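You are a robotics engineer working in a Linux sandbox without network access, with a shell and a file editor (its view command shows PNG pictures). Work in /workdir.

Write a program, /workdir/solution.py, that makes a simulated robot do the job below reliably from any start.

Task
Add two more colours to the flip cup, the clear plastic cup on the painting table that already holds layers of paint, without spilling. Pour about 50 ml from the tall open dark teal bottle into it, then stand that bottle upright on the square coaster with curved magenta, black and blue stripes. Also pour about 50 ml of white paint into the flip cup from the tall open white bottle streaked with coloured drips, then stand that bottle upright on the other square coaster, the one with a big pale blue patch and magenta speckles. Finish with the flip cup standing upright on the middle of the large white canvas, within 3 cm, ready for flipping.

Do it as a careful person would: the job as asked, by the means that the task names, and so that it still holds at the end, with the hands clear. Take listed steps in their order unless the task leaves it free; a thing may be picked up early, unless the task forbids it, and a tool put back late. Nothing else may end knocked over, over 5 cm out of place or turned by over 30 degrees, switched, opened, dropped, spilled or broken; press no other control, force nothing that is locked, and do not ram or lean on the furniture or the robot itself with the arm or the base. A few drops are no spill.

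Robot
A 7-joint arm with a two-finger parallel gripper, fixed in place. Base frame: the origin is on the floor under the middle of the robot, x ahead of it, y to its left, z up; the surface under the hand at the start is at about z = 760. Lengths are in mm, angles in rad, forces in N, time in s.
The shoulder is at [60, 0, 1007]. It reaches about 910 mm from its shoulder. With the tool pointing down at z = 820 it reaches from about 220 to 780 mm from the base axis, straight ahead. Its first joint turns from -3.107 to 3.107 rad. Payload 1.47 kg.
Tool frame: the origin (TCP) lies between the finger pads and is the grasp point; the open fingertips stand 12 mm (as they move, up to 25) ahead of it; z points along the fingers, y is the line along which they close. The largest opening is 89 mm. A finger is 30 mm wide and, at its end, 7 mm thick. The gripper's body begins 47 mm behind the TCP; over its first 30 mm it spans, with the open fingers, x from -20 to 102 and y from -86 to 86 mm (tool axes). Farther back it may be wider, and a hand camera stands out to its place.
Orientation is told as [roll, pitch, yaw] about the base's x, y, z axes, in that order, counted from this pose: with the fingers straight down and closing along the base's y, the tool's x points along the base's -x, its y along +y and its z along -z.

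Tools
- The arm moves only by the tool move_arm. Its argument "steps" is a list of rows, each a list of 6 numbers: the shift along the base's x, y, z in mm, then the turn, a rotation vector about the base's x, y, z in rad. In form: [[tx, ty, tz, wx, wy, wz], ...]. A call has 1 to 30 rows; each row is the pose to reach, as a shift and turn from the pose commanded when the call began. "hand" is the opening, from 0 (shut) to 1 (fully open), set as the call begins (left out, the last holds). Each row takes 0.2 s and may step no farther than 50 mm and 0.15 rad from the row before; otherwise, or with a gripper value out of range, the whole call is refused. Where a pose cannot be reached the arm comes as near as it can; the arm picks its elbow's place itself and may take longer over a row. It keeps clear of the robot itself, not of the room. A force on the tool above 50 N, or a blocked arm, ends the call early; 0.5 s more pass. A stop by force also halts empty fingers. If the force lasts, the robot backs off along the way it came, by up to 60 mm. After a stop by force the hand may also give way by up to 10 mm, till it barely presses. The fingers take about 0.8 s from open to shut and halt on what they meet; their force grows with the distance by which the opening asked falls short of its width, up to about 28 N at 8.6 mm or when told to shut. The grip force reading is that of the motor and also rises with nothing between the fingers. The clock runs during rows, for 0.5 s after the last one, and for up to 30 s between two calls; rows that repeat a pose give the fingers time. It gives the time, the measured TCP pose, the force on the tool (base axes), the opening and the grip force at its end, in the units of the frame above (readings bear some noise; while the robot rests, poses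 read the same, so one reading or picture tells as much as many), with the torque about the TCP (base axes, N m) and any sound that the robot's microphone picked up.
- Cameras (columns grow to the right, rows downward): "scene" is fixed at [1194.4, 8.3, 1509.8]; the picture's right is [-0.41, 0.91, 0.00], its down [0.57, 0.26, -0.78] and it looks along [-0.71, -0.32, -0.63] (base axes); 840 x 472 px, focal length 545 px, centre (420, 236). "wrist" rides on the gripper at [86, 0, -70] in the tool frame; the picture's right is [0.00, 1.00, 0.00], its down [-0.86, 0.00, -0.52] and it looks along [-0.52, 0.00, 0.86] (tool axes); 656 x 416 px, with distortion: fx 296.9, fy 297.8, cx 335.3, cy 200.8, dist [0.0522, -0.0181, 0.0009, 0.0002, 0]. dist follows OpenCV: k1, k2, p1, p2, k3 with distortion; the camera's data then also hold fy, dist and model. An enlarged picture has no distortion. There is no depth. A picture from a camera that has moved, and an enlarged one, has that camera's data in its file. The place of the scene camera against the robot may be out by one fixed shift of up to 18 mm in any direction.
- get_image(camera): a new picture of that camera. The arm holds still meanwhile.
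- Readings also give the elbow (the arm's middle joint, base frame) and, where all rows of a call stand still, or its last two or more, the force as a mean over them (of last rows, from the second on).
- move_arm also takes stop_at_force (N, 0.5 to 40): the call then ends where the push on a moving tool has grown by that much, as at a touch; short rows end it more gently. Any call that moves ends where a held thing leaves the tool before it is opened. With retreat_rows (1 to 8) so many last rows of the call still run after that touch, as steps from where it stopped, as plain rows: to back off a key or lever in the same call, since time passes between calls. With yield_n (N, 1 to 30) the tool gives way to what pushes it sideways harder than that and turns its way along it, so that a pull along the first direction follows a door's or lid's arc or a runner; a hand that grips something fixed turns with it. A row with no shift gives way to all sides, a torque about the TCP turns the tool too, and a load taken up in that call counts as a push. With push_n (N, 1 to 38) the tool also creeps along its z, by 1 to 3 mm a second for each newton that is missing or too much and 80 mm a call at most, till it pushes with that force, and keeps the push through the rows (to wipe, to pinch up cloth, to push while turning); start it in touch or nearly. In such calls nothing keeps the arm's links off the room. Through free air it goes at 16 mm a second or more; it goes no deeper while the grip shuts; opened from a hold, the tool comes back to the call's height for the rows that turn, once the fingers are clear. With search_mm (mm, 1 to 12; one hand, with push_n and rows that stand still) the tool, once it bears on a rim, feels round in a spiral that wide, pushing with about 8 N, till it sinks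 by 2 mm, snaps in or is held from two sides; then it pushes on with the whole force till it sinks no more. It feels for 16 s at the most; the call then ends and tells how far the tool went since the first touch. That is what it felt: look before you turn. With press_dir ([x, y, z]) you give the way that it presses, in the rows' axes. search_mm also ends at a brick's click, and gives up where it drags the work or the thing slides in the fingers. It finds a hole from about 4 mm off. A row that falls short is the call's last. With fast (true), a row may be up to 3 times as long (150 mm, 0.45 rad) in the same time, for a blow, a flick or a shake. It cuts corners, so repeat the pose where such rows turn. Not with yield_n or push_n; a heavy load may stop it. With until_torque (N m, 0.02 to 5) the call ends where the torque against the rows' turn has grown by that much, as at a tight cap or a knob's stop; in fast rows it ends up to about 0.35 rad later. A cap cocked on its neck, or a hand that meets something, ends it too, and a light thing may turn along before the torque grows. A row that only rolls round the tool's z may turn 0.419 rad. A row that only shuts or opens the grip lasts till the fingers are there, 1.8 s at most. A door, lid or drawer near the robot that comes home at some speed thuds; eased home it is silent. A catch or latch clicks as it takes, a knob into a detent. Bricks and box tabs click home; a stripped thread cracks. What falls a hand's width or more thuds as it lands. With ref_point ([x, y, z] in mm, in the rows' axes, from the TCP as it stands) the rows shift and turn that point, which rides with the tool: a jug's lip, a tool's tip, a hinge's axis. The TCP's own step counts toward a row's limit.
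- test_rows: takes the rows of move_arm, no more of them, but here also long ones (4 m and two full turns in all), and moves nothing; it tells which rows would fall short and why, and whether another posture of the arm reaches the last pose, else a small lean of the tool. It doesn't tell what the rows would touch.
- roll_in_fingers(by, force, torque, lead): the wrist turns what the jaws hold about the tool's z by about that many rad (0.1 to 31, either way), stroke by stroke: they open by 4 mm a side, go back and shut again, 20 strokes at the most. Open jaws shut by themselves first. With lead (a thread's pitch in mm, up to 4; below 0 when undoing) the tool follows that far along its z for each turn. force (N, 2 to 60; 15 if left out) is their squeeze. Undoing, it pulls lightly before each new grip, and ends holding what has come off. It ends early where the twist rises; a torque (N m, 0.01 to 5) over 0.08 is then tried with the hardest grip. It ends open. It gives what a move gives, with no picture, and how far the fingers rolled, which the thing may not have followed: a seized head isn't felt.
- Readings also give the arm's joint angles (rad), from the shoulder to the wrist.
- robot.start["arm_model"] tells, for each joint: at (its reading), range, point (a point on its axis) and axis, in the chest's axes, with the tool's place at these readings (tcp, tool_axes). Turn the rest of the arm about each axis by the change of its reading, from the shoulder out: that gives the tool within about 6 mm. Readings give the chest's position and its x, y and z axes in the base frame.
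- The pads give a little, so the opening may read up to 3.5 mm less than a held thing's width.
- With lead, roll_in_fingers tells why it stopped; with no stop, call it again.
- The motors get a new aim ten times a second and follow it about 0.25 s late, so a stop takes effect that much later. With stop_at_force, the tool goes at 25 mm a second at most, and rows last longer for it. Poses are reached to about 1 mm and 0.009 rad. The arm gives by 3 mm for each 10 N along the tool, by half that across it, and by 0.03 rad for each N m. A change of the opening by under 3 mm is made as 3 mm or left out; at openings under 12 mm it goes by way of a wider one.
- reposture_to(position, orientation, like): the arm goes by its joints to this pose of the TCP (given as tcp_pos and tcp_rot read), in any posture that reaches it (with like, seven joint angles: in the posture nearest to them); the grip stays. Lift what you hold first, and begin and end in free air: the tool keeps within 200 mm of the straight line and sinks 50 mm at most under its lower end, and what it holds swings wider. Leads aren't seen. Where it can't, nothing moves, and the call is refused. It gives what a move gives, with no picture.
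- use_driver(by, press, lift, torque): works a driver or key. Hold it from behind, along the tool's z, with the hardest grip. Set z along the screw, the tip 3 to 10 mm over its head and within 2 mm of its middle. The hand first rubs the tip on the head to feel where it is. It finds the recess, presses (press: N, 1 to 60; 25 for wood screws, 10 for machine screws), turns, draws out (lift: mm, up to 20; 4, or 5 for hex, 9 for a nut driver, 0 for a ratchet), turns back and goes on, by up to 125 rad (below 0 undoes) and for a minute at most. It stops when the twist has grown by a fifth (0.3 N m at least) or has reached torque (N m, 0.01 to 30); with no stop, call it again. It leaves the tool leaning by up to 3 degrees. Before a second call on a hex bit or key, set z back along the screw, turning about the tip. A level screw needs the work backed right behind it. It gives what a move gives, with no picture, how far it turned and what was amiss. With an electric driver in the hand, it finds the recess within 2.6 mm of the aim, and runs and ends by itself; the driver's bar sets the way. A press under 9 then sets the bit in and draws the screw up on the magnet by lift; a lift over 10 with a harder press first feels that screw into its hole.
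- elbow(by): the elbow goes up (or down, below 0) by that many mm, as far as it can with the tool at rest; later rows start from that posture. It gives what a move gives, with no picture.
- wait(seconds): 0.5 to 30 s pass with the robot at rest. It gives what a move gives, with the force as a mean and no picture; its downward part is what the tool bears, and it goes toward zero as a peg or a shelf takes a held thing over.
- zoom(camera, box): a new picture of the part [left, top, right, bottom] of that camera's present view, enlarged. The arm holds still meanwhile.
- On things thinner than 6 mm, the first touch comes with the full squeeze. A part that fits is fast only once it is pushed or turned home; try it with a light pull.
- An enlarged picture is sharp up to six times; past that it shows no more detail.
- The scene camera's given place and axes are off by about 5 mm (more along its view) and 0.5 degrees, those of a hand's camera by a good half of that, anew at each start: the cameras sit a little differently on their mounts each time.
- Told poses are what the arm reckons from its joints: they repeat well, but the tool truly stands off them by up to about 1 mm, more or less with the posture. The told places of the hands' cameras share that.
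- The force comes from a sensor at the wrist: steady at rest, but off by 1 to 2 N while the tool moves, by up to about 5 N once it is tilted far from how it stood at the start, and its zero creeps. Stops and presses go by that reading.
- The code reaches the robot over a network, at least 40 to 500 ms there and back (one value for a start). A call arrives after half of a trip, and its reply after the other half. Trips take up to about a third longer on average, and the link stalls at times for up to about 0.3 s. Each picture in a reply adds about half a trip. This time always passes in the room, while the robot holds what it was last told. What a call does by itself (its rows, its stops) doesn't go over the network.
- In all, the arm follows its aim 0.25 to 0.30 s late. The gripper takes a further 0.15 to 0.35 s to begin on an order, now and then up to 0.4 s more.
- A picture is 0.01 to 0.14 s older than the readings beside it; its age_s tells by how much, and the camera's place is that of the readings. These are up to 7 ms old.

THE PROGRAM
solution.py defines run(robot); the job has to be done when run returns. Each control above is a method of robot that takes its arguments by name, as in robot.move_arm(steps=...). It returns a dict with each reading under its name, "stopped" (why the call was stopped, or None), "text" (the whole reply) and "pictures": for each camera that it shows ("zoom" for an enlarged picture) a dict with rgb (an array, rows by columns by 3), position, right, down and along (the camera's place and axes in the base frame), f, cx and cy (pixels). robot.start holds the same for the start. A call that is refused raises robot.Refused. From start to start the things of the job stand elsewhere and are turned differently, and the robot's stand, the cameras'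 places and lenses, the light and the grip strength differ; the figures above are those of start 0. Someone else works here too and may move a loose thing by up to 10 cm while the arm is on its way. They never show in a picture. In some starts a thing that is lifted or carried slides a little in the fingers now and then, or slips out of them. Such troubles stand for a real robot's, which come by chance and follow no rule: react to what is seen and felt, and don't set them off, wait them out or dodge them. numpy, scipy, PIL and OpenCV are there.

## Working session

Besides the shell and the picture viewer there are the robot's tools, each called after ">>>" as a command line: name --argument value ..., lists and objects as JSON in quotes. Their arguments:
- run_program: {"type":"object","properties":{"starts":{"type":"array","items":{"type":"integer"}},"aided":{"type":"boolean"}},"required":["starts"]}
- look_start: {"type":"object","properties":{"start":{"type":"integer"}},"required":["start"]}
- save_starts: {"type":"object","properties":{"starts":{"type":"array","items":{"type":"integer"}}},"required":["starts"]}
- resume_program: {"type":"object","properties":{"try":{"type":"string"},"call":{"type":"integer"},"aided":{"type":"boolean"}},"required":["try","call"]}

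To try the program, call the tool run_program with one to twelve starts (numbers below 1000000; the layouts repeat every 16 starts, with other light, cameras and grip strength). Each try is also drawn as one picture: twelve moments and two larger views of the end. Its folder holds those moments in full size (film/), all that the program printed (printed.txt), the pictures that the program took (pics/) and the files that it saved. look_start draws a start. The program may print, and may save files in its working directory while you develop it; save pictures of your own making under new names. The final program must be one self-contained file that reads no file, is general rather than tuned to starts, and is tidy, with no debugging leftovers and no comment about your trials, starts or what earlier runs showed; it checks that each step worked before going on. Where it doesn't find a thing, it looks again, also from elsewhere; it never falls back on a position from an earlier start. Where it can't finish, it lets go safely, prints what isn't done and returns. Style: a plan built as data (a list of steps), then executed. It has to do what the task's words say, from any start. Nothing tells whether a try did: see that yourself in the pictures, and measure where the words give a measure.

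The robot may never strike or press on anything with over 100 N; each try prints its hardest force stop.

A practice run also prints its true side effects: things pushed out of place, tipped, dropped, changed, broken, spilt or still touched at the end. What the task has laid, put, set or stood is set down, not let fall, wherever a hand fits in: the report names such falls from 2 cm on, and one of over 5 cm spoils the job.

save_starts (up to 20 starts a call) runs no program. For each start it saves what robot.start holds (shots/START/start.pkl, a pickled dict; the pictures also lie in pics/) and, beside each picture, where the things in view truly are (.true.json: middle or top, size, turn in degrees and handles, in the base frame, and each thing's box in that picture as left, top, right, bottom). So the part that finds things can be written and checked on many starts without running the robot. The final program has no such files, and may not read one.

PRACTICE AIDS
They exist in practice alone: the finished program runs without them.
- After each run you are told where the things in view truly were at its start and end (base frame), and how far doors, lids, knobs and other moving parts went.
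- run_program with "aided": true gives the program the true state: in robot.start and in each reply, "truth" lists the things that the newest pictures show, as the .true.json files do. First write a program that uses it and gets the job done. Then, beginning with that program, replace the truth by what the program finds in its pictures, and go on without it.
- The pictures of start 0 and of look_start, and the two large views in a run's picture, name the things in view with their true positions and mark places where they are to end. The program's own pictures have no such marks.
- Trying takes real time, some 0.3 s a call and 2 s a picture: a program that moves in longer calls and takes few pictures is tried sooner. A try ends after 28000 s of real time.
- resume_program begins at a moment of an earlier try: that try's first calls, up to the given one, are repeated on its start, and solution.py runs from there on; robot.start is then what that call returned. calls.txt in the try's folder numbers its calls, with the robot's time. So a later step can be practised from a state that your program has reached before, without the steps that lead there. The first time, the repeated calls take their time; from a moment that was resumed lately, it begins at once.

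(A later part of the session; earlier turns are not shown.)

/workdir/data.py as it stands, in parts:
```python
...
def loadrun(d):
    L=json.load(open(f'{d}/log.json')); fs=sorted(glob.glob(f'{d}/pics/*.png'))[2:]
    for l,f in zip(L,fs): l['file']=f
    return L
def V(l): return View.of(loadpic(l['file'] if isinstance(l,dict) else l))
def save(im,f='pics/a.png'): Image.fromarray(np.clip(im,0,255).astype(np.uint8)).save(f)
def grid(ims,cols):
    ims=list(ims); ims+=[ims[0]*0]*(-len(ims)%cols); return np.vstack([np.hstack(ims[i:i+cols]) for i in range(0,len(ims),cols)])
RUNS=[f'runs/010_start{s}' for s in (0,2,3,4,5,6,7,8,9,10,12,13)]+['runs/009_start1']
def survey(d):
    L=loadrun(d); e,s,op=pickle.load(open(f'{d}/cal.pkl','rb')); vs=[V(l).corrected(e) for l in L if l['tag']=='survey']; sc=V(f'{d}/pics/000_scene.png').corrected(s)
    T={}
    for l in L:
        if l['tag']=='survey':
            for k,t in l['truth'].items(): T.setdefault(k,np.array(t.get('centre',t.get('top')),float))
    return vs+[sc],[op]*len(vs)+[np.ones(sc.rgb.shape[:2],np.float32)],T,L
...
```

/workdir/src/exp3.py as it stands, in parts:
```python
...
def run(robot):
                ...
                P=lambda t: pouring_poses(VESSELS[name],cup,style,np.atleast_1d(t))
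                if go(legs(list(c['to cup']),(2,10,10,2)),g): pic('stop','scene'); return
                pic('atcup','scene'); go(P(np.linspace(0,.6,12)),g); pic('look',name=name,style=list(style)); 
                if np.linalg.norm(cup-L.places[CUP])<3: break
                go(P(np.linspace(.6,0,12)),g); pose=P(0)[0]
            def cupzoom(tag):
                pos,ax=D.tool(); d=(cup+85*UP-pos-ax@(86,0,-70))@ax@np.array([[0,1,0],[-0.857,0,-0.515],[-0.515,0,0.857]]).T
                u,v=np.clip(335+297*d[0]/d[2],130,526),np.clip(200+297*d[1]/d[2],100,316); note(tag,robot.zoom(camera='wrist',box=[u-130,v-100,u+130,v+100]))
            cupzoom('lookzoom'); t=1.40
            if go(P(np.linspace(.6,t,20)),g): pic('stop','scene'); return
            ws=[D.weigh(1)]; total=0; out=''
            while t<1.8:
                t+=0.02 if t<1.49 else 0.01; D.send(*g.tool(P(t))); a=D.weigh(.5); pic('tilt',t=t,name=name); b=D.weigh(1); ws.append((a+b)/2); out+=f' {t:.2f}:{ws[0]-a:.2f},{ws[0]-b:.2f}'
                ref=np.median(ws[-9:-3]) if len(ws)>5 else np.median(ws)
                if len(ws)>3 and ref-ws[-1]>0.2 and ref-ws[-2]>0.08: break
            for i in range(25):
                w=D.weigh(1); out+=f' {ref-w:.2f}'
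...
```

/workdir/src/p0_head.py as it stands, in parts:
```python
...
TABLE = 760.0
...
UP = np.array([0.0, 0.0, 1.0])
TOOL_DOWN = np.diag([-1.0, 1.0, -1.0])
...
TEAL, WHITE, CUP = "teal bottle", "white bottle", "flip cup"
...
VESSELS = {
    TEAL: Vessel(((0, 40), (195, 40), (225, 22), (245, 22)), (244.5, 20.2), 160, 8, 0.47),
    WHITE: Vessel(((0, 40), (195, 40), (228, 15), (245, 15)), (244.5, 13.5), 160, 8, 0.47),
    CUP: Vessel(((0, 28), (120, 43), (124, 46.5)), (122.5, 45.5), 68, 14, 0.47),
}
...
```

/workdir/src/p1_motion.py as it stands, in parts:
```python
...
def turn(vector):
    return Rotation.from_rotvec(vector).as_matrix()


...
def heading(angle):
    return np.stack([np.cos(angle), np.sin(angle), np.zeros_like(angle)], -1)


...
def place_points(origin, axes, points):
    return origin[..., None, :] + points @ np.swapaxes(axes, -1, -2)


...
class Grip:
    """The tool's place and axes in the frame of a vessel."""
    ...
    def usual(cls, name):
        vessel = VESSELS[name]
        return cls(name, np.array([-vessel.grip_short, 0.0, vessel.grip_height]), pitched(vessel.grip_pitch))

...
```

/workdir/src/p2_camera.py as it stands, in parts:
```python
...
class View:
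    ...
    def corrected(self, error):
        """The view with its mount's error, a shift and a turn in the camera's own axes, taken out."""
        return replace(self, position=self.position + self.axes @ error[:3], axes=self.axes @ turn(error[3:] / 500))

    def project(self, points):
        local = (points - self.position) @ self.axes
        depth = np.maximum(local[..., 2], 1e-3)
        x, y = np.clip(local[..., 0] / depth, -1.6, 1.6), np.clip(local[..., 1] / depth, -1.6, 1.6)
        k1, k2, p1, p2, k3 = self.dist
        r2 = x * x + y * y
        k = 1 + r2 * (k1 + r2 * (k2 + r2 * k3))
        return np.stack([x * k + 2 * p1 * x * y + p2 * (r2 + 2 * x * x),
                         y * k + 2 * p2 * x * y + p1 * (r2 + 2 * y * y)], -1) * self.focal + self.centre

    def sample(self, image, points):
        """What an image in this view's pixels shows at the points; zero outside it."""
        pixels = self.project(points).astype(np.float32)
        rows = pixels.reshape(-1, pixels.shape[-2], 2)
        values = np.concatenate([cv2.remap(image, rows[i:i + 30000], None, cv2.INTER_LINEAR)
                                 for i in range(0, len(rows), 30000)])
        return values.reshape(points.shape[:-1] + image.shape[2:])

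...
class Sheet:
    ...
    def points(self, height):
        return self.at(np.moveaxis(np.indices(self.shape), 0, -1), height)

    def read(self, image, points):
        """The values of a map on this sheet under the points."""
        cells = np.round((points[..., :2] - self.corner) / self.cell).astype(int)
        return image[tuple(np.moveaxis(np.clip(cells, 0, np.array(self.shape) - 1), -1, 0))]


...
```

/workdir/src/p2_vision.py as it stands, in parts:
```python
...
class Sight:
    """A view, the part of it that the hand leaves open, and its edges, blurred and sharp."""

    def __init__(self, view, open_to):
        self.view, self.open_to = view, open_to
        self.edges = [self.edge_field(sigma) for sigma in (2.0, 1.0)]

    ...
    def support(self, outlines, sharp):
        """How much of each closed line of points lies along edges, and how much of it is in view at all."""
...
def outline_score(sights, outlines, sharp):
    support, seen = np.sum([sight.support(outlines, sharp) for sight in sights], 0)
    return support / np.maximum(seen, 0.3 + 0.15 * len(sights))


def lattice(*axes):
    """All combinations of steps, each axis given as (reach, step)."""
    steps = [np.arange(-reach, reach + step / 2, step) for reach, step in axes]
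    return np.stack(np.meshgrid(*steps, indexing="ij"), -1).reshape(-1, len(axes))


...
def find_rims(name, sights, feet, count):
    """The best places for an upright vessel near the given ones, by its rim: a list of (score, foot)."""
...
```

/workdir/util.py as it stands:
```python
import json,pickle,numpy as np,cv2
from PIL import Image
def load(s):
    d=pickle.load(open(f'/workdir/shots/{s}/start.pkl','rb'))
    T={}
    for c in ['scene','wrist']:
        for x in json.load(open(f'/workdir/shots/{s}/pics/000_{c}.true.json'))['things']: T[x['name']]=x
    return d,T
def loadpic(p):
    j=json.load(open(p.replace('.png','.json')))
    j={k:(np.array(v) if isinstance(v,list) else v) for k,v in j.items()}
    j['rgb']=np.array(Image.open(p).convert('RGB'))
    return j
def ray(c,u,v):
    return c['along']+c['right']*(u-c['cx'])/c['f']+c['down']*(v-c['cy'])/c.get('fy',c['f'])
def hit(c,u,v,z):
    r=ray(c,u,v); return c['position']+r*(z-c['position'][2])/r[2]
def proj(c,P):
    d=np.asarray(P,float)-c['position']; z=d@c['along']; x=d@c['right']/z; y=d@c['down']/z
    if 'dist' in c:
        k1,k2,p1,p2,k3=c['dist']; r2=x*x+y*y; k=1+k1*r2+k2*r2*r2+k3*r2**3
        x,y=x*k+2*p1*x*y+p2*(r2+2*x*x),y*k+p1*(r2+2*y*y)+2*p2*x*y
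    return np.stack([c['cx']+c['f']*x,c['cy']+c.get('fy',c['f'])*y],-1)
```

```bash
cd /workdir; cat > /tmp/m.py <<'E'
exec(open('data.py').read())
L=loadrun('runs/009_start1')
print(' '.join(f"{i}:{l['tag']}" for i,l in enumerate(L) if l['tag'] not in('tilt','survey')))
ims=[]
for i,l in enumerate(L):
    if l['tag'] in('around','lifted','look','lookzoom','way','after') or (l['tag']=='over' and 'wrist' in l['file']):
        im=cv2.resize(loadpic(l['file'])['rgb'],(380,241),interpolation=cv2.INTER_AREA); cv2.putText(im,f"{i} {l['tag']}",(5,18),0,.6,(255,255,0),2); ims.append(im)
save(grid(ims,5))
E
python3 /tmp/m.py
```

```text
11:cupzoom 12:above 13:above 14:before 15:near 16:around 17:gripped 18:lifted 19:atcup 20:look 21:lookzoom 33:end 34:look 35:lookzoom 36:way 37:over 38:over 39:after 40:left 41:cupzoom 42:above 43:above 44:before 45:near 46:around 47:gripped 48:lifted 49:atcup 50:look 51:lookzoom 76:end 77:look 78:lookzoom 79:way 80:over 81:over 82:after 83:left 84:cupzoom 85:above 86:above 87:before 88:near 89:around 90:gripped 91:lifted 92:way 93:over 94:over 95:after 96:left 97:cupzoom
```

View /workdir/pics/a.png

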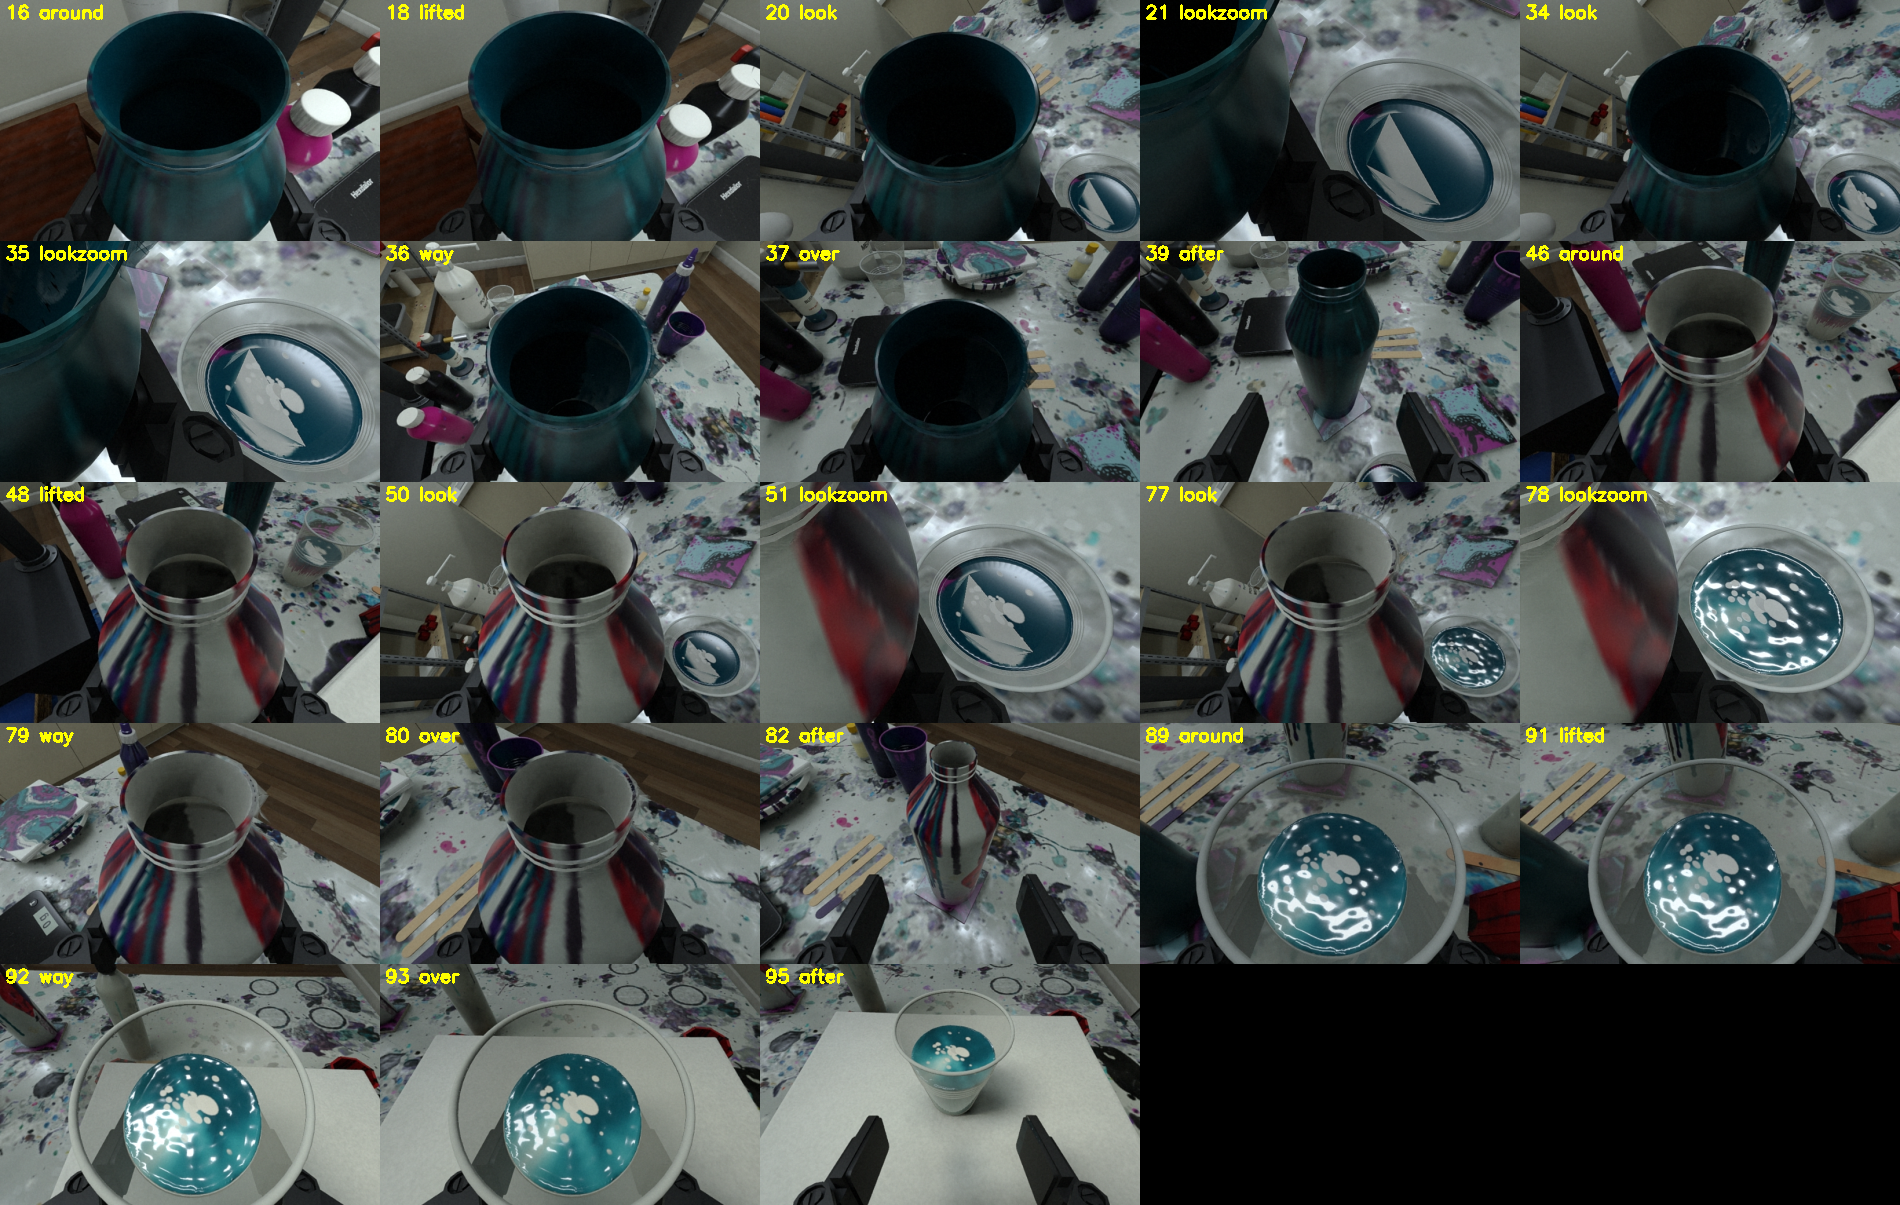

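```bash
cd /workdir; cat > t9.py <<'E'
exec(open('data.py').read())
d='runs/009_start1'; L=loadrun(d); e,s,op=pickle.load(open(f'{d}/cal.pkl','rb')); print(e)
OFF=np.vstack([np.zeros(6),np.random.default_rng(0).normal(size=(300,6))])
def climb(score,best,spread,rounds=8):
    for k in range(rounds):
        tries=best+OFF[:,:len(best)]*spread*0.7**k; sc=score(tries); best=tries[sc.argmax()]
    return sc.max(),best
def shrunk(v,k): return replace(v,rgb=cv2.resize(v.rgb,None,fx=1/k,fy=1/k,interpolation=cv2.INTER_AREA),focal=v.focal/k,centre=(v.centre+.5)/k-.5)
ims=[]
for i,l in enumerate(L):
    if l['tag'] in('around','gripped','lifted','look','way','over') and 'wrist' in l['file']:
        n=l['name']; v=V(l).corrected(e); ves=VESSELS[n]; g=Grip.usual(n)
        tcp=np.array(l['tcp']); ax=Rotation.from_euler('xyz',l['rot']).as_matrix()@TOOL_DOWN
        A=ax@g.axes.T; foot=tcp-A@g.offset
        lv=replace(v,position=(v.position-foot)@A,axes=A.T@v.axes)
        S=Sight(lv,np.ones_like(op)); C=Sight(shrunk(lv,4),np.ones((104,164),np.float32))
        R={TEAL:(20.9,19.6),WHITE:(14.4,13.0),CUP:(46.5,44.3)}[n]; h=ves.height if n!=CUP else 122.5
        def rings(p,r): return place_points(p[:,:3]+h*UP,turn(p[:,3:4]*(0,1,0)),r*CIRCLE)
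        p=lattice((24,1),(4,1),(20,1),(0,1))-(0,0,15,0); p[:,3]=p[:,0]/(h-ves.grip_height)
        sc=outline_score([C],rings(p,np.mean(R)),1); b=p[sc.argmax()]; s0=sc.max()
        f=lambda S,k: lambda p: np.mean([outline_score([S],rings(p,r),k) for r in R],0)
        s1,b=climb(f(C,1),b,np.array([.6,.6,.6,.04])); s2,b=climb(f(S,0),b,np.array([.3,.3,.3,.02]))
        t=l['truth'].get(n); tv=(np.array(t['centre'])-foot)@A-(0,0,122.5 if n!=CUP else 62) if t else None
        print(i,l['tag'],n[:5],'%.2f %.2f %.2f'%(s0,s1,s2),b[:3],'%.3f'%b[3],tv,t and t.get('tilt'))
        if l['tag'] in('gripped','over'):
            im=v.rgb.copy()
            for r in R:
                for q in lv.project(rings(b[None],r))[0]: cv2.circle(im,tuple(np.round(q).astype(int)),1,(255,255,0),-1)
            ims.append(im)
save(grid(ims,2))
E
python3 t9.py
```

```text
[ 0.07 -1.97 -0.75  0.77  2.33  0.02]
16 around teal  0.91 0.86 0.85 [-0.8   0.96  0.05] -0.003 [-0.38  0.1  -0.62] 0
17 gripped teal  0.89 0.86 0.84 [-0.6   0.68  0.04] 0.002 [-0.23 -0.12 -0.62] 0
18 lifted teal  0.88 0.86 0.84 [-0.45  0.78  0.04] -0.003 [-0.21  0.24 -0.22] 0
20 look teal  0.91 0.85 0.78 [-1.72  0.79 -6.  ] -0.037 [-0.04 -0.38 -5.13] 34
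34 look teal  0.85 0.81 0.73 [ -1.3    0.67 -10.39] -0.003 [  0.54  -0.77 -10.08] 34
36 way teal  0.91 0.85 0.73 [ -0.44   0.79 -11.9 ] -0.028 [ 0.72 -0.05 -9.98] 1
37 over teal  0.90 0.84 0.69 [ -1.29   0.14 -15.57] -0.051 [  0.5    0.05 -14.75] 1
46 around white 0.60 0.54 0.64 [ 0.72  1.76 -2.08] -0.091 [ 0.27  0.35 -0.49] 0
47 gripped white 0.60 0.54 0.65 [ 0.67  1.59 -1.85] -0.085 [ 0.41  0.28 -0.49] 0
48 lifted white 0.59 0.62 0.55 [ 16.02  -2.91 -31.97] 0.254 [-0.04  0.21 -0.08] 0
50 look white 0.63 0.63 0.55 [ 15.43  -2.98 -30.46] 0.258 [-0.28 -0.07  0.64] 34
77 look white 0.54 0.45 0.55 [-0.63  1.69 -1.34] -0.057 [-0.28 -0.06 -0.37] 34
79 way white 0.58 0.52 0.56 [-3.08  0.86 -0.45] -0.071 [-0.6  -0.21 -0.4 ] 0
80 over white 0.55 0.54 0.60 [-1.05 -0.14 -1.42] -0.060 [-1.06 -0.47 -0.28] 0
89 around flip  0.72 0.63 0.69 [-3.05  0.19 -0.26] -0.060 [ 1.53  0.6  -0.  ] 0
90 gripped flip  0.55 0.66 0.74 [ 1.48  0.25 -3.33] -0.044 [ 2.45 -0.63 -0.64] 0
91 lifted flip  0.54 0.65 0.77 [ 0.31 -0.04 -3.16] -0.115 [ 2.17  0.03 -0.2 ] 0
92 way flip  0.52 0.57 0.77 [ 1.15  0.54 -3.05] -0.104 [ 2.2  -0.23 -0.6 ] 0
93 over flip  0.51 0.48 0.51 [ 0.86 -4.51  2.61] 0.056 [ 1.82  0.03 -0.16] 0
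```

View /workdir/pics/a.png

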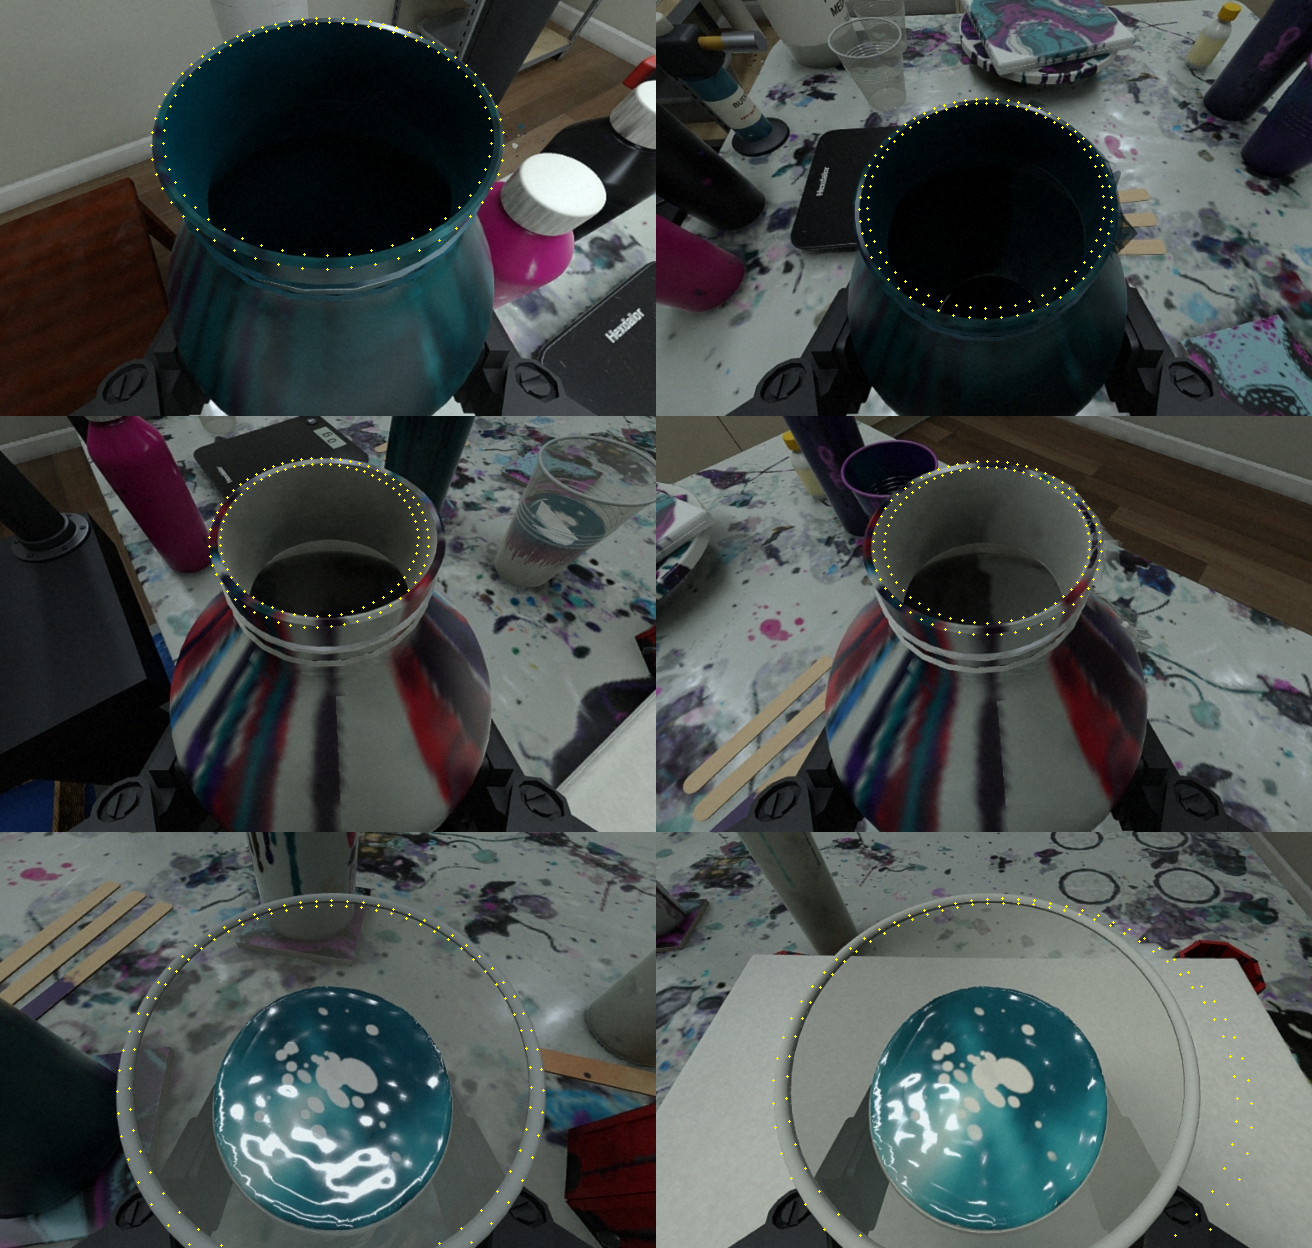

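```bash
cd /workdir; python3 - <<'E'
s=open('src/p2_camera.py').read()
s=s.replace('''    def project(self, points):''','''    def within(self, origin, axes):
        """The view told in another frame."""
        return replace(self, position=(self.position - origin) @ axes, axes=axes.T @ self.axes)

    def shrunk(self, by):
        rgb = cv2.resize(self.rgb, None, fx=1 / by, fy=1 / by, interpolation=cv2.INTER_AREA)
        return replace(self, rgb=rgb, focal=self.focal / by, centre=(self.centre + 0.5) / by - 0.5)

    def project(self, points):''',1)
open('src/p2_camera.py','w').write(s)
s=open('src/p2_vision.py').read()
s=s.replace('''    def __init__(self, view, open_to):
        self.view, self.open_to = view, open_to
''','''    def __init__(self, view, open_to=None):
        self.view = view
        self.open_to = np.ones(view.rgb.shape[:2], np.float32) if open_to is None else open_to
''')
s+='''

class Hold:
    """How the top of a vessel looks as it is gripped, for telling later how it has slid and swung in the fingers."""

    def __init__(self, grip, view):
        """The view is told in the tool's frame."""
        vessel = VESSELS[grip.name]
        height, radius = vessel.rim
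        angles = np.linspace(0, 2 * np.pi, 70, endpoint=False)
        bands = [(radius + out) * heading(angles) + height * UP for out in np.arange(-2, 1.6, 0.7)]
        if grip.name != CUP:
            bands += [vessel.radius(h) * heading(np.pi + (angles[::3] - np.pi) / 2.6) + h * UP
                      for h in np.arange(height - 45, height, 2.5)]
        self.grip, self.points = grip, (np.concatenate(bands) - grip.offset) @ grip.axes
        self.pattern = self.edges_at(view, self.points[None])[0]

    @staticmethod
    def edges_at(view, points):
        sight = Sight(view.shrunk(4))
        return sight.view.sample(sight.edges[True], points)[..., :2]

    def measure(self, view):
        """How well the top is recognised, and the grip as it now is."""
        tries = lattice((21, 0.6), (0.36, 0.008)) - (18, 0)
        swings = turn(tries[:, 1:] * (0, 1, 0))
        shifts = tries[:, :1] * self.grip.axes[2]
        found = self.edges_at(view, place_points(shifts, swings, self.points).astype(np.float32))
        scores = (found * self.pattern).sum((1, 2)) / (self.pattern ** 2).sum()
        best = scores.argmax()
        axes = self.grip.axes @ swings[best].T
        return scores[best], Grip(self.grip.name, self.grip.offset - axes @ shifts[best], axes)
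'''
open('src/p2_vision.py','w').write(s)
E
cat > t9.py <<'E'
exec(open('data.py').read())
d='runs/009_start1'; L=loadrun(d); e,s,op=pickle.load(open(f'{d}/cal.pkl','rb')); print(e)
for i,l in enumerate(L):
    if l['tag'] in('gripped','lifted','look','way','over','end','after') and 'wrist' in l['file']:
        n=l['name']; v=V(l).corrected(e); ves=VESSELS[n]; t0=time.time()
        tcp=np.array(l['tcp']); ax=Rotation.from_euler('xyz',l['rot']).as_matrix()@TOOL_DOWN; lv=v.within(tcp,ax)
        if l['tag']=='gripped': H=Hold(Grip.usual(n),lv)
        sc,g=H.measure(lv)
        A=ax@g.axes.T; foot=tcp-A@g.offset
        t=l['truth'].get(n); tv=(np.array(t['centre'])-foot)@A-(0,0,122.5 if n!=CUP else 62) if t else None
        print(i,l['tag'],n[:5],'%.2f'%sc,g.offset,'%.3f'%np.arcsin(-g.axes[2,2]),tv,'%.1fs'%(time.time()-t0))
E
python3 t9.py
```

```text
[ 0.07 -1.97 -0.75  0.77  2.33  0.02]
17 gripped teal  1.00 [ -8.   0. 160.] 0.470 [-0.23 -0.12 -0.62] 14.5s
18 lifted teal  0.95 [ -8.   0. 160.] 0.470 [-0.21  0.24 -0.22] 3.2s
20 look teal  0.78 [ -7.91   0.   165.4 ] 0.486 [-0.64 -0.38  0.14] 1.0s
33 end teal  0.66 [ -7.91   0.   165.4 ] 0.486 [ 0.34 -0.02 -0.29] 4.4s
34 look teal  0.70 [ -7.76   0.   170.2 ] 0.494 [-0.36 -0.77 -0.07] 1.1s
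36 way teal  0.73 [ -7.83   0.   170.8 ] 0.486 [ 0.13 -0.05  0.69] 1.5s
37 over teal  0.68 [ -7.65   0.   174.4 ] 0.494 [-0.41  0.05 -0.55] 1.2s
39 after teal  0.43 [-13.62   0.   181.48] 0.214 [85.19  0.34  9.07] 2.2s
47 gripped white 1.00 [ -8.   0. 160.] 0.470 [ 0.41  0.28 -0.49] 1.0s
48 lifted white 0.94 [ -8.    0.  160.6] 0.470 [-0.04  0.21  0.52] 1.0s
50 look white 0.68 [ -8.   0. 160.] 0.470 [-0.28 -0.07  0.64] 5.8s
76 end white 0.58 [ -8.    0.  159.4] 0.478 [-0.11 -0.56 -0.92] 1.1s
77 look white 0.56 [ -8.    0.  160.6] 0.478 [-0.58 -0.06  0.16] 1.1s
79 way white 0.68 [ -8.    0.  160.6] 0.478 [-0.9  -0.21  0.14] 1.1s
80 over white 0.66 [ -8.   0. 160.] 0.486 [-1.67 -0.47 -0.39] 1.8s
82 after white 0.21 [ -8.43   0.   168.99] 0.422 [ 73.48  -0.99 -24.14] 1.3s
90 gripped flip  1.00 [-14.   0.  68.] 0.470 [ 2.45 -0.63 -0.64] 0.7s
91 lifted flip  0.71 [-13.99   0.    68.6 ] 0.486 [2.08 0.03 0.14] 4.1s
92 way flip  0.52 [-14.    0.   68.6] 0.470 [ 2.2  -0.23 -0.  ] 0.5s
93 over flip  0.65 [-20.21   0.   106.5 ] 0.310 [-3.61  0.03 40.94] 0.6s
95 after flip  0.23 [-13.88   0.    72.8 ] 0.494 [ 72.66  -0.28 -33.74] 0.6s
```

```bash
cd /workdir; python3 - <<'E'
s=open('src/p2_vision.py').read()
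a=s.index("        self.grip, self.points = grip, (np.concatenate(bands)")
s=s[:a]+'''        points = (np.concatenate(bands) - grip.offset) @ grip.axes
        pattern = self.edges_at(view, points[None])[0]
        clearest = np.argsort(-np.linalg.norm(pattern, axis=1))[:360:2]
        self.grip, self.points, self.pattern, self.shift = grip, points[clearest], pattern[clearest], np.zeros(2)

    @staticmethod
    def edges_at(view, points):
        sight = Sight(view.shrunk(4))
        return sight.view.sample(sight.edges[True], points)[..., :2]

    def measure(self, view):
        """The grip as it now is; a change counts only if it fits clearly better than none."""
        changes = lattice((15, 0.6), (0.32, 0.008)) - (12, 0)
        tries = self.shift + changes
        swings, slides = turn(tries[:, 1:] * (0, 1, 0)), tries[:, :1] * self.grip.axes[2]
        found = self.edges_at(view, place_points(slides, swings, self.points))
        scores = (found * self.pattern).sum((1, 2)) / (self.pattern ** 2).sum()
        best = (scores - np.abs(changes) @ (0.008, 0.4)).argmax()
        self.score = scores[best]
        self.shift, axes = tries[best], self.grip.axes @ swings[best].T
        return Grip(self.grip.name, self.grip.offset - axes @ slides[best], axes)
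'''
open('src/p2_vision.py','w').write(s)
E
sed -i 's/sc,g=H.measure(lv)/g=H.measure(lv); sc=H.score/' t9.py; python3 t9.py; ls runs/007_start0/pics | wc -l; ls runs/007_start0/pics | grep -v scene | head -50 | tr '\n' ' '
```

```text
[ 0.07 -1.97 -0.75  0.77  2.33  0.02]
17 gripped teal  1.00 [ -8.   0. 160.] 0.470 [-0.23 -0.12 -0.62] 1.0s
18 lifted teal  0.97 [ -8.   0. 160.] 0.470 [-0.21  0.24 -0.22] 0.4s
20 look teal  0.88 [ -7.91   0.   165.4 ] 0.486 [-0.64 -0.38  0.14] 0.2s
33 end teal  0.77 [ -7.9   0.  166. ] 0.486 [ 0.35 -0.02  0.31] 0.7s
34 look teal  0.82 [ -7.83   0.   170.8 ] 0.486 [-0.05 -0.77  0.59] 0.2s
36 way teal  0.83 [ -7.83   0.   170.8 ] 0.486 [ 0.13 -0.05  0.69] 0.1s
37 over teal  0.78 [ -7.64   0.   175.  ] 0.494 [-0.39  0.05  0.05] 0.2s
39 after teal  0.43 [-12.97   0.   181.02] 0.238 [84.61  0.34  6.25] 0.2s
47 gripped white 1.00 [ -8.   0. 160.] 0.470 [ 0.41  0.28 -0.49] 0.1s
48 lifted white 0.96 [ -8.    0.  160.6] 0.470 [-0.04  0.21  0.52] 0.2s
50 look white 0.72 [ -8.    0.  160.6] 0.470 [-0.28 -0.07  1.24] 0.2s
76 end white 0.62 [ -8.    0.  160.6] 0.470 [ 0.2  -0.56  0.35] 0.1s
77 look white 0.63 [ -8.    0.  160.6] 0.478 [-0.58 -0.06  0.16] 0.2s
79 way white 0.72 [ -8.    0.  160.6] 0.478 [-0.9  -0.21  0.14] 0.2s
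80 over white 0.69 [ -8.   0. 160.] 0.486 [-1.67 -0.47 -0.39] 0.2s
82 after white 0.14 [ -7.99   0.   160.6 ] 0.486 [ 69.23  -0.99 -37.62] 0.3s
90 gripped flip  1.00 [-14.   0.  68.] 0.470 [ 2.45 -0.63 -0.64] 0.2s
91 lifted flip  0.70 [-13.99   0.    68.6 ] 0.486 [2.08 0.03 0.14] 0.4s
92 way flip  0.53 [-14.   0.  68.] 0.446 [ 2.36 -0.23 -0.21] 0.2s
93 over flip  0.55 [-14.   0.  68.] 0.462 [ 1.87  0.03 -0.03] 0.2s
95 after flip  0.21 [-13.93   0.    72.2 ] 0.486 [ 72.97  -0.28 -33.64] 0.2s
308
000_wrist.json 000_wrist.png 004_wrist.json 004_wrist.png 011_wrist.json 011_wrist.png 015_zoom.json 015_zoom.png 022_zoom.json 022_zoom.png 026_wrist.json 026_wrist.png 033_wrist.json 033_wrist.png 037_zoom.json 037_zoom.png 045_zoom.json 045_zoom.png 046_wrist.json 046_wrist.png 049_zoom.json 049_zoom.png 050_wrist.json 050_wrist.png 054_zoom.json 054_zoom.png 055_wrist.json 055_wrist.png 058_zoom.json 058_zoom.png 059_wrist.json 059_wrist.png 063_zoom.json 063_zoom.png 064_wrist.json 064_wrist.png 067_zoom.json 067_zoom.png 068_wrist.json 068_wrist.png 071_zoom.json 071_zoom.png 072_wrist.json 072_wrist.png 076_zoom.json 076_zoom.png 077_wrist.json 077_wrist.png 080_zoom.json 080_zoom.png 
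```

```bash
cd /workdir; cat > t10.py <<'E'
exec(open('data.py').read())
d='runs/009_start1'; L=loadrun(d); e,s,op=pickle.load(open(f'{d}/cal.pkl','rb'))
import matplotlib; matplotlib.use('Agg'); import matplotlib.pyplot as plt
fig,axs=plt.subplots(2,2,figsize=(16,10)); axs=axs.ravel(); k=0
for i,l in enumerate(L):
    if l['tag']=='look':
        w=V(l); z=V(L[i+1]); R=w.axes.T@z.axes; wc=w.corrected(e); z=replace(z,position=wc.position,axes=wc.axes@R)
        c=np.array([*l['truth'][CUP]['centre'][:2],TABLE])
        for v in (wc,z.shrunk(2)):
            S=Sight(v); f=find_rims(CUP,[S],c+lattice((110,3),(110,3),(0,1)),3); print(i,v.rgb.shape,[('%.2f'%a,(b-c)[:2]) for a,b in f])
            foot=f[0][1]; hs=np.arange(40,115,0.25); rr=lambda h: 36+(h-60)*0.077
            ring=lambda dr: foot+(rr(hs)+dr)[:,None,None]*CIRCLE+hs[:,None,None]*UP
            im=np.log(v.rgb[...,0]+15); st=v.sample(im,ring(0.8))-v.sample(im,ring(-0.8)); pr=np.clip(st,0,0.5).mean(1)
            axs[k].plot(hs,pr); axs[k].plot(hs,S.support(ring(0),1)[0],':'); print('   level',hs[pr.argmax()],pr.max())
        k+=1
plt.savefig('pics/a.png',dpi=70)
E
python3 t10.py
```

```text
Traceback (most recent call last):
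  File "/workdir/t10.py", line 3, in <module>
    import matplotlib; matplotlib.use('Agg'); import matplotlib.pyplot as plt
    ^^^^^^^^^^^^^^^^^
ModuleNotFoundError: No module named 'matplotlib'
```

```bash
cd /workdir; cat >> data.py <<'E'
def plot(series,xr,yr,size=(600,300)):
    im=np.full((size[1],size[0],3),255,np.uint8); cols=[(200,0,0),(0,140,0),(0,0,220),(200,120,0),(140,0,140),(0,140,140)]
    for x in np.linspace(*xr,6): u=int((x-xr[0])/(xr[1]-xr[0])*(size[0]-1)); cv2.line(im,(u,0),(u,size[1]),(220,220,220)); cv2.putText(im,'%g'%x,(u+2,size[1]-4),0,.4,(0,0,0))
    for y in np.linspace(*yr,5): u=int((1-(y-yr[0])/(yr[1]-yr[0]))*(size[1]-1)); cv2.line(im,(0,u),(size[0],u),(220,220,220)); cv2.putText(im,'%.2g'%y,(2,u+12),0,.4,(0,0,0))
    for k,(x,y) in enumerate(series):
        p=np.column_stack([(np.array(x)-xr[0])/(xr[1]-xr[0])*size[0],(1-(np.array(y)-yr[0])/(yr[1]-yr[0]))*size[1]]); cv2.polylines(im,[np.round(np.nan_to_num(p)).astype(np.int32)],False,cols[k%6],1,cv2.LINE_AA)
    return im
E
python3 - <<'E'
s=open('/workdir/t10.py').read()
s=s.replace("import matplotlib; matplotlib.use('Agg'); import matplotlib.pyplot as plt\nfig,axs=plt.subplots(2,2,figsize=(16,10)); axs=axs.ravel(); k=0","axs=[[] for _ in range(4)]; k=0")
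s=s.replace("axs[k].plot(hs,pr); axs[k].plot(hs,S.support(ring(0),1)[0],':')","axs[k]+=[(hs,pr),(hs,S.support(ring(0),1)[0])]").replace("plt.savefig('pics/a.png',dpi=70)","save(grid([plot(a,(40,115),(-.2,1)) for a in axs],2))")
open('/workdir/t10.py','w').write(s)
E
python3 t10.py
```

```text
20 (416, 656, 3) [('0.55', array([-1.75,  0.25])), ('0.53', array([22.5 ,  9.25])), ('0.39', array([ 16.  , -15.25]))]
   level 62.75 0.3317102
20 (209, 328, 3) [('0.49', array([17. ,  1.5])), ('0.48', array([28.,  4.])), ('0.48', array([-1.75, -0.25]))]
   level 72.75 0.07096233
34 (416, 656, 3) [('0.58', array([-2.25,  1.  ])), ('0.55', array([23.25, 10.25])), ('0.48', array([17.  ,  0.75]))]
   level 72.25 0.32223886
34 (209, 328, 3) [('0.53', array([22.75, 10.25])), ('0.50', array([20.5 ,  5.25])), ('0.49', array([-2.5 ,  0.75]))]
   level 45.5 0.035282195
50 (416, 656, 3) [('0.61', array([-0.75,  0.5 ])), ('0.51', array([16.  , -4.25])), ('0.37', array([11.  ,  9.25]))]
   level 72.0 0.2926706
50 (209, 328, 3) [('0.62', array([-1.5, -0.5])), ('0.47', array([20.25, -3.5 ])), ('0.42', array([13.75,  0.  ]))]
   level 77.0 0.3118614
77 (416, 656, 3) [('0.66', array([-0.5 ,  0.25])), ('0.47', array([16.75, -0.75])), ('0.44', array([ 30.  , -92.75]))]
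   level 84.5 0.35953787
77 (209, 328, 3) [('0.62', array([-1.  ,  0.25])), ('0.44', array([ 32.5 , -85.25])), ('0.39', array([14.75,  1.  ]))]
   level 85.0 0.33838782
```

View /workdir/pics/a.png

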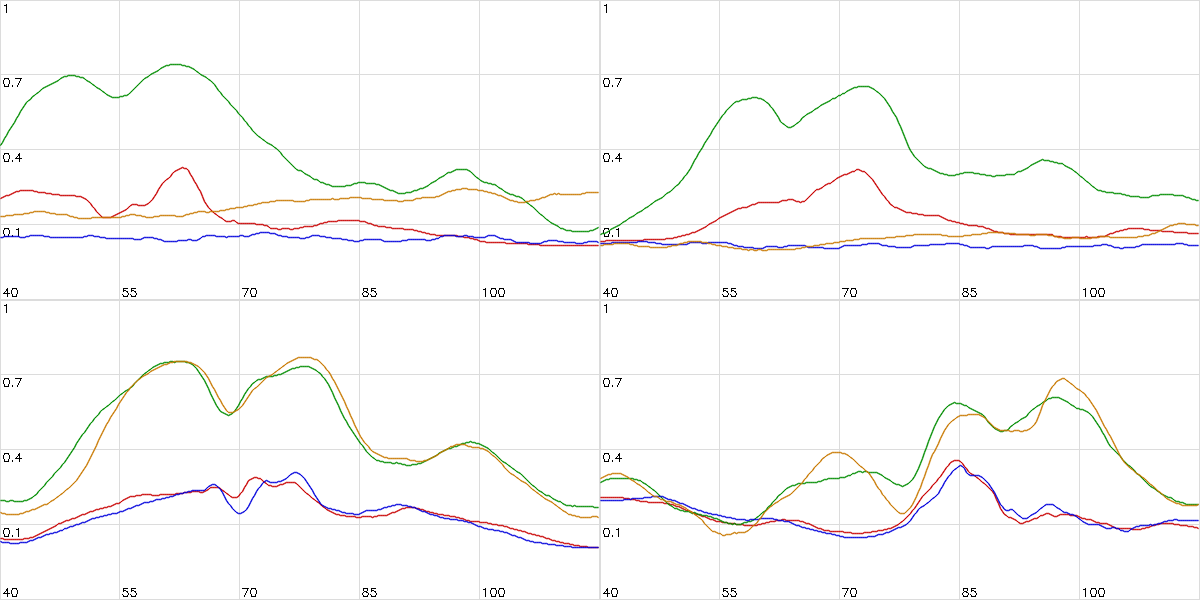

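```bash
cd /workdir; cat > t10.py <<'E'
exec(open('data.py').read())
d='runs/009_start1'; L=loadrun(d); e,s,op=pickle.load(open(f'{d}/cal.pkl','rb')); ims=[]
for i,l in enumerate(L):
    if l['tag']=='look':
        w=V(l); z=V(L[i+1]); R=w.axes.T@z.axes; wc=w.corrected(e); z=replace(z,position=wc.position,axes=wc.axes@R)
        c=np.array([*l['truth'][CUP]['centre'][:2],TABLE]); print(z.position-c,z.rgb.shape,z.focal)
        im=cv2.resize(z.rgb,None,fx=1.4,fy=1.4,interpolation=cv2.INTER_CUBIC)
        for h,r in ((122.5,45.5),({20:60.25,34:71.5,50:71.5,77:89.75}[i],None)):
            r=r or 36+(h-60)*.077
            for q in z.project(c+r*CIRCLE+h*UP): cv2.circle(im,tuple(np.round((q+.5)*1.4-.5).astype(int)),1,(255,255,0),-1)
        ims.append(im)
save(grid(ims,2))
E
python3 t10.py
```

```text
[ 18.48 -30.5  397.15] (418, 656, 3) [636.5 636.5]
[ 18.28 -29.59 397.14] (418, 656, 3) [636.5 636.5]
[ 16.78 -30.23 400.23] (418, 656, 3) [635.2 635.2]
[ 17.28 -28.83 399.42] (418, 656, 3) [635.2 635.2]
```

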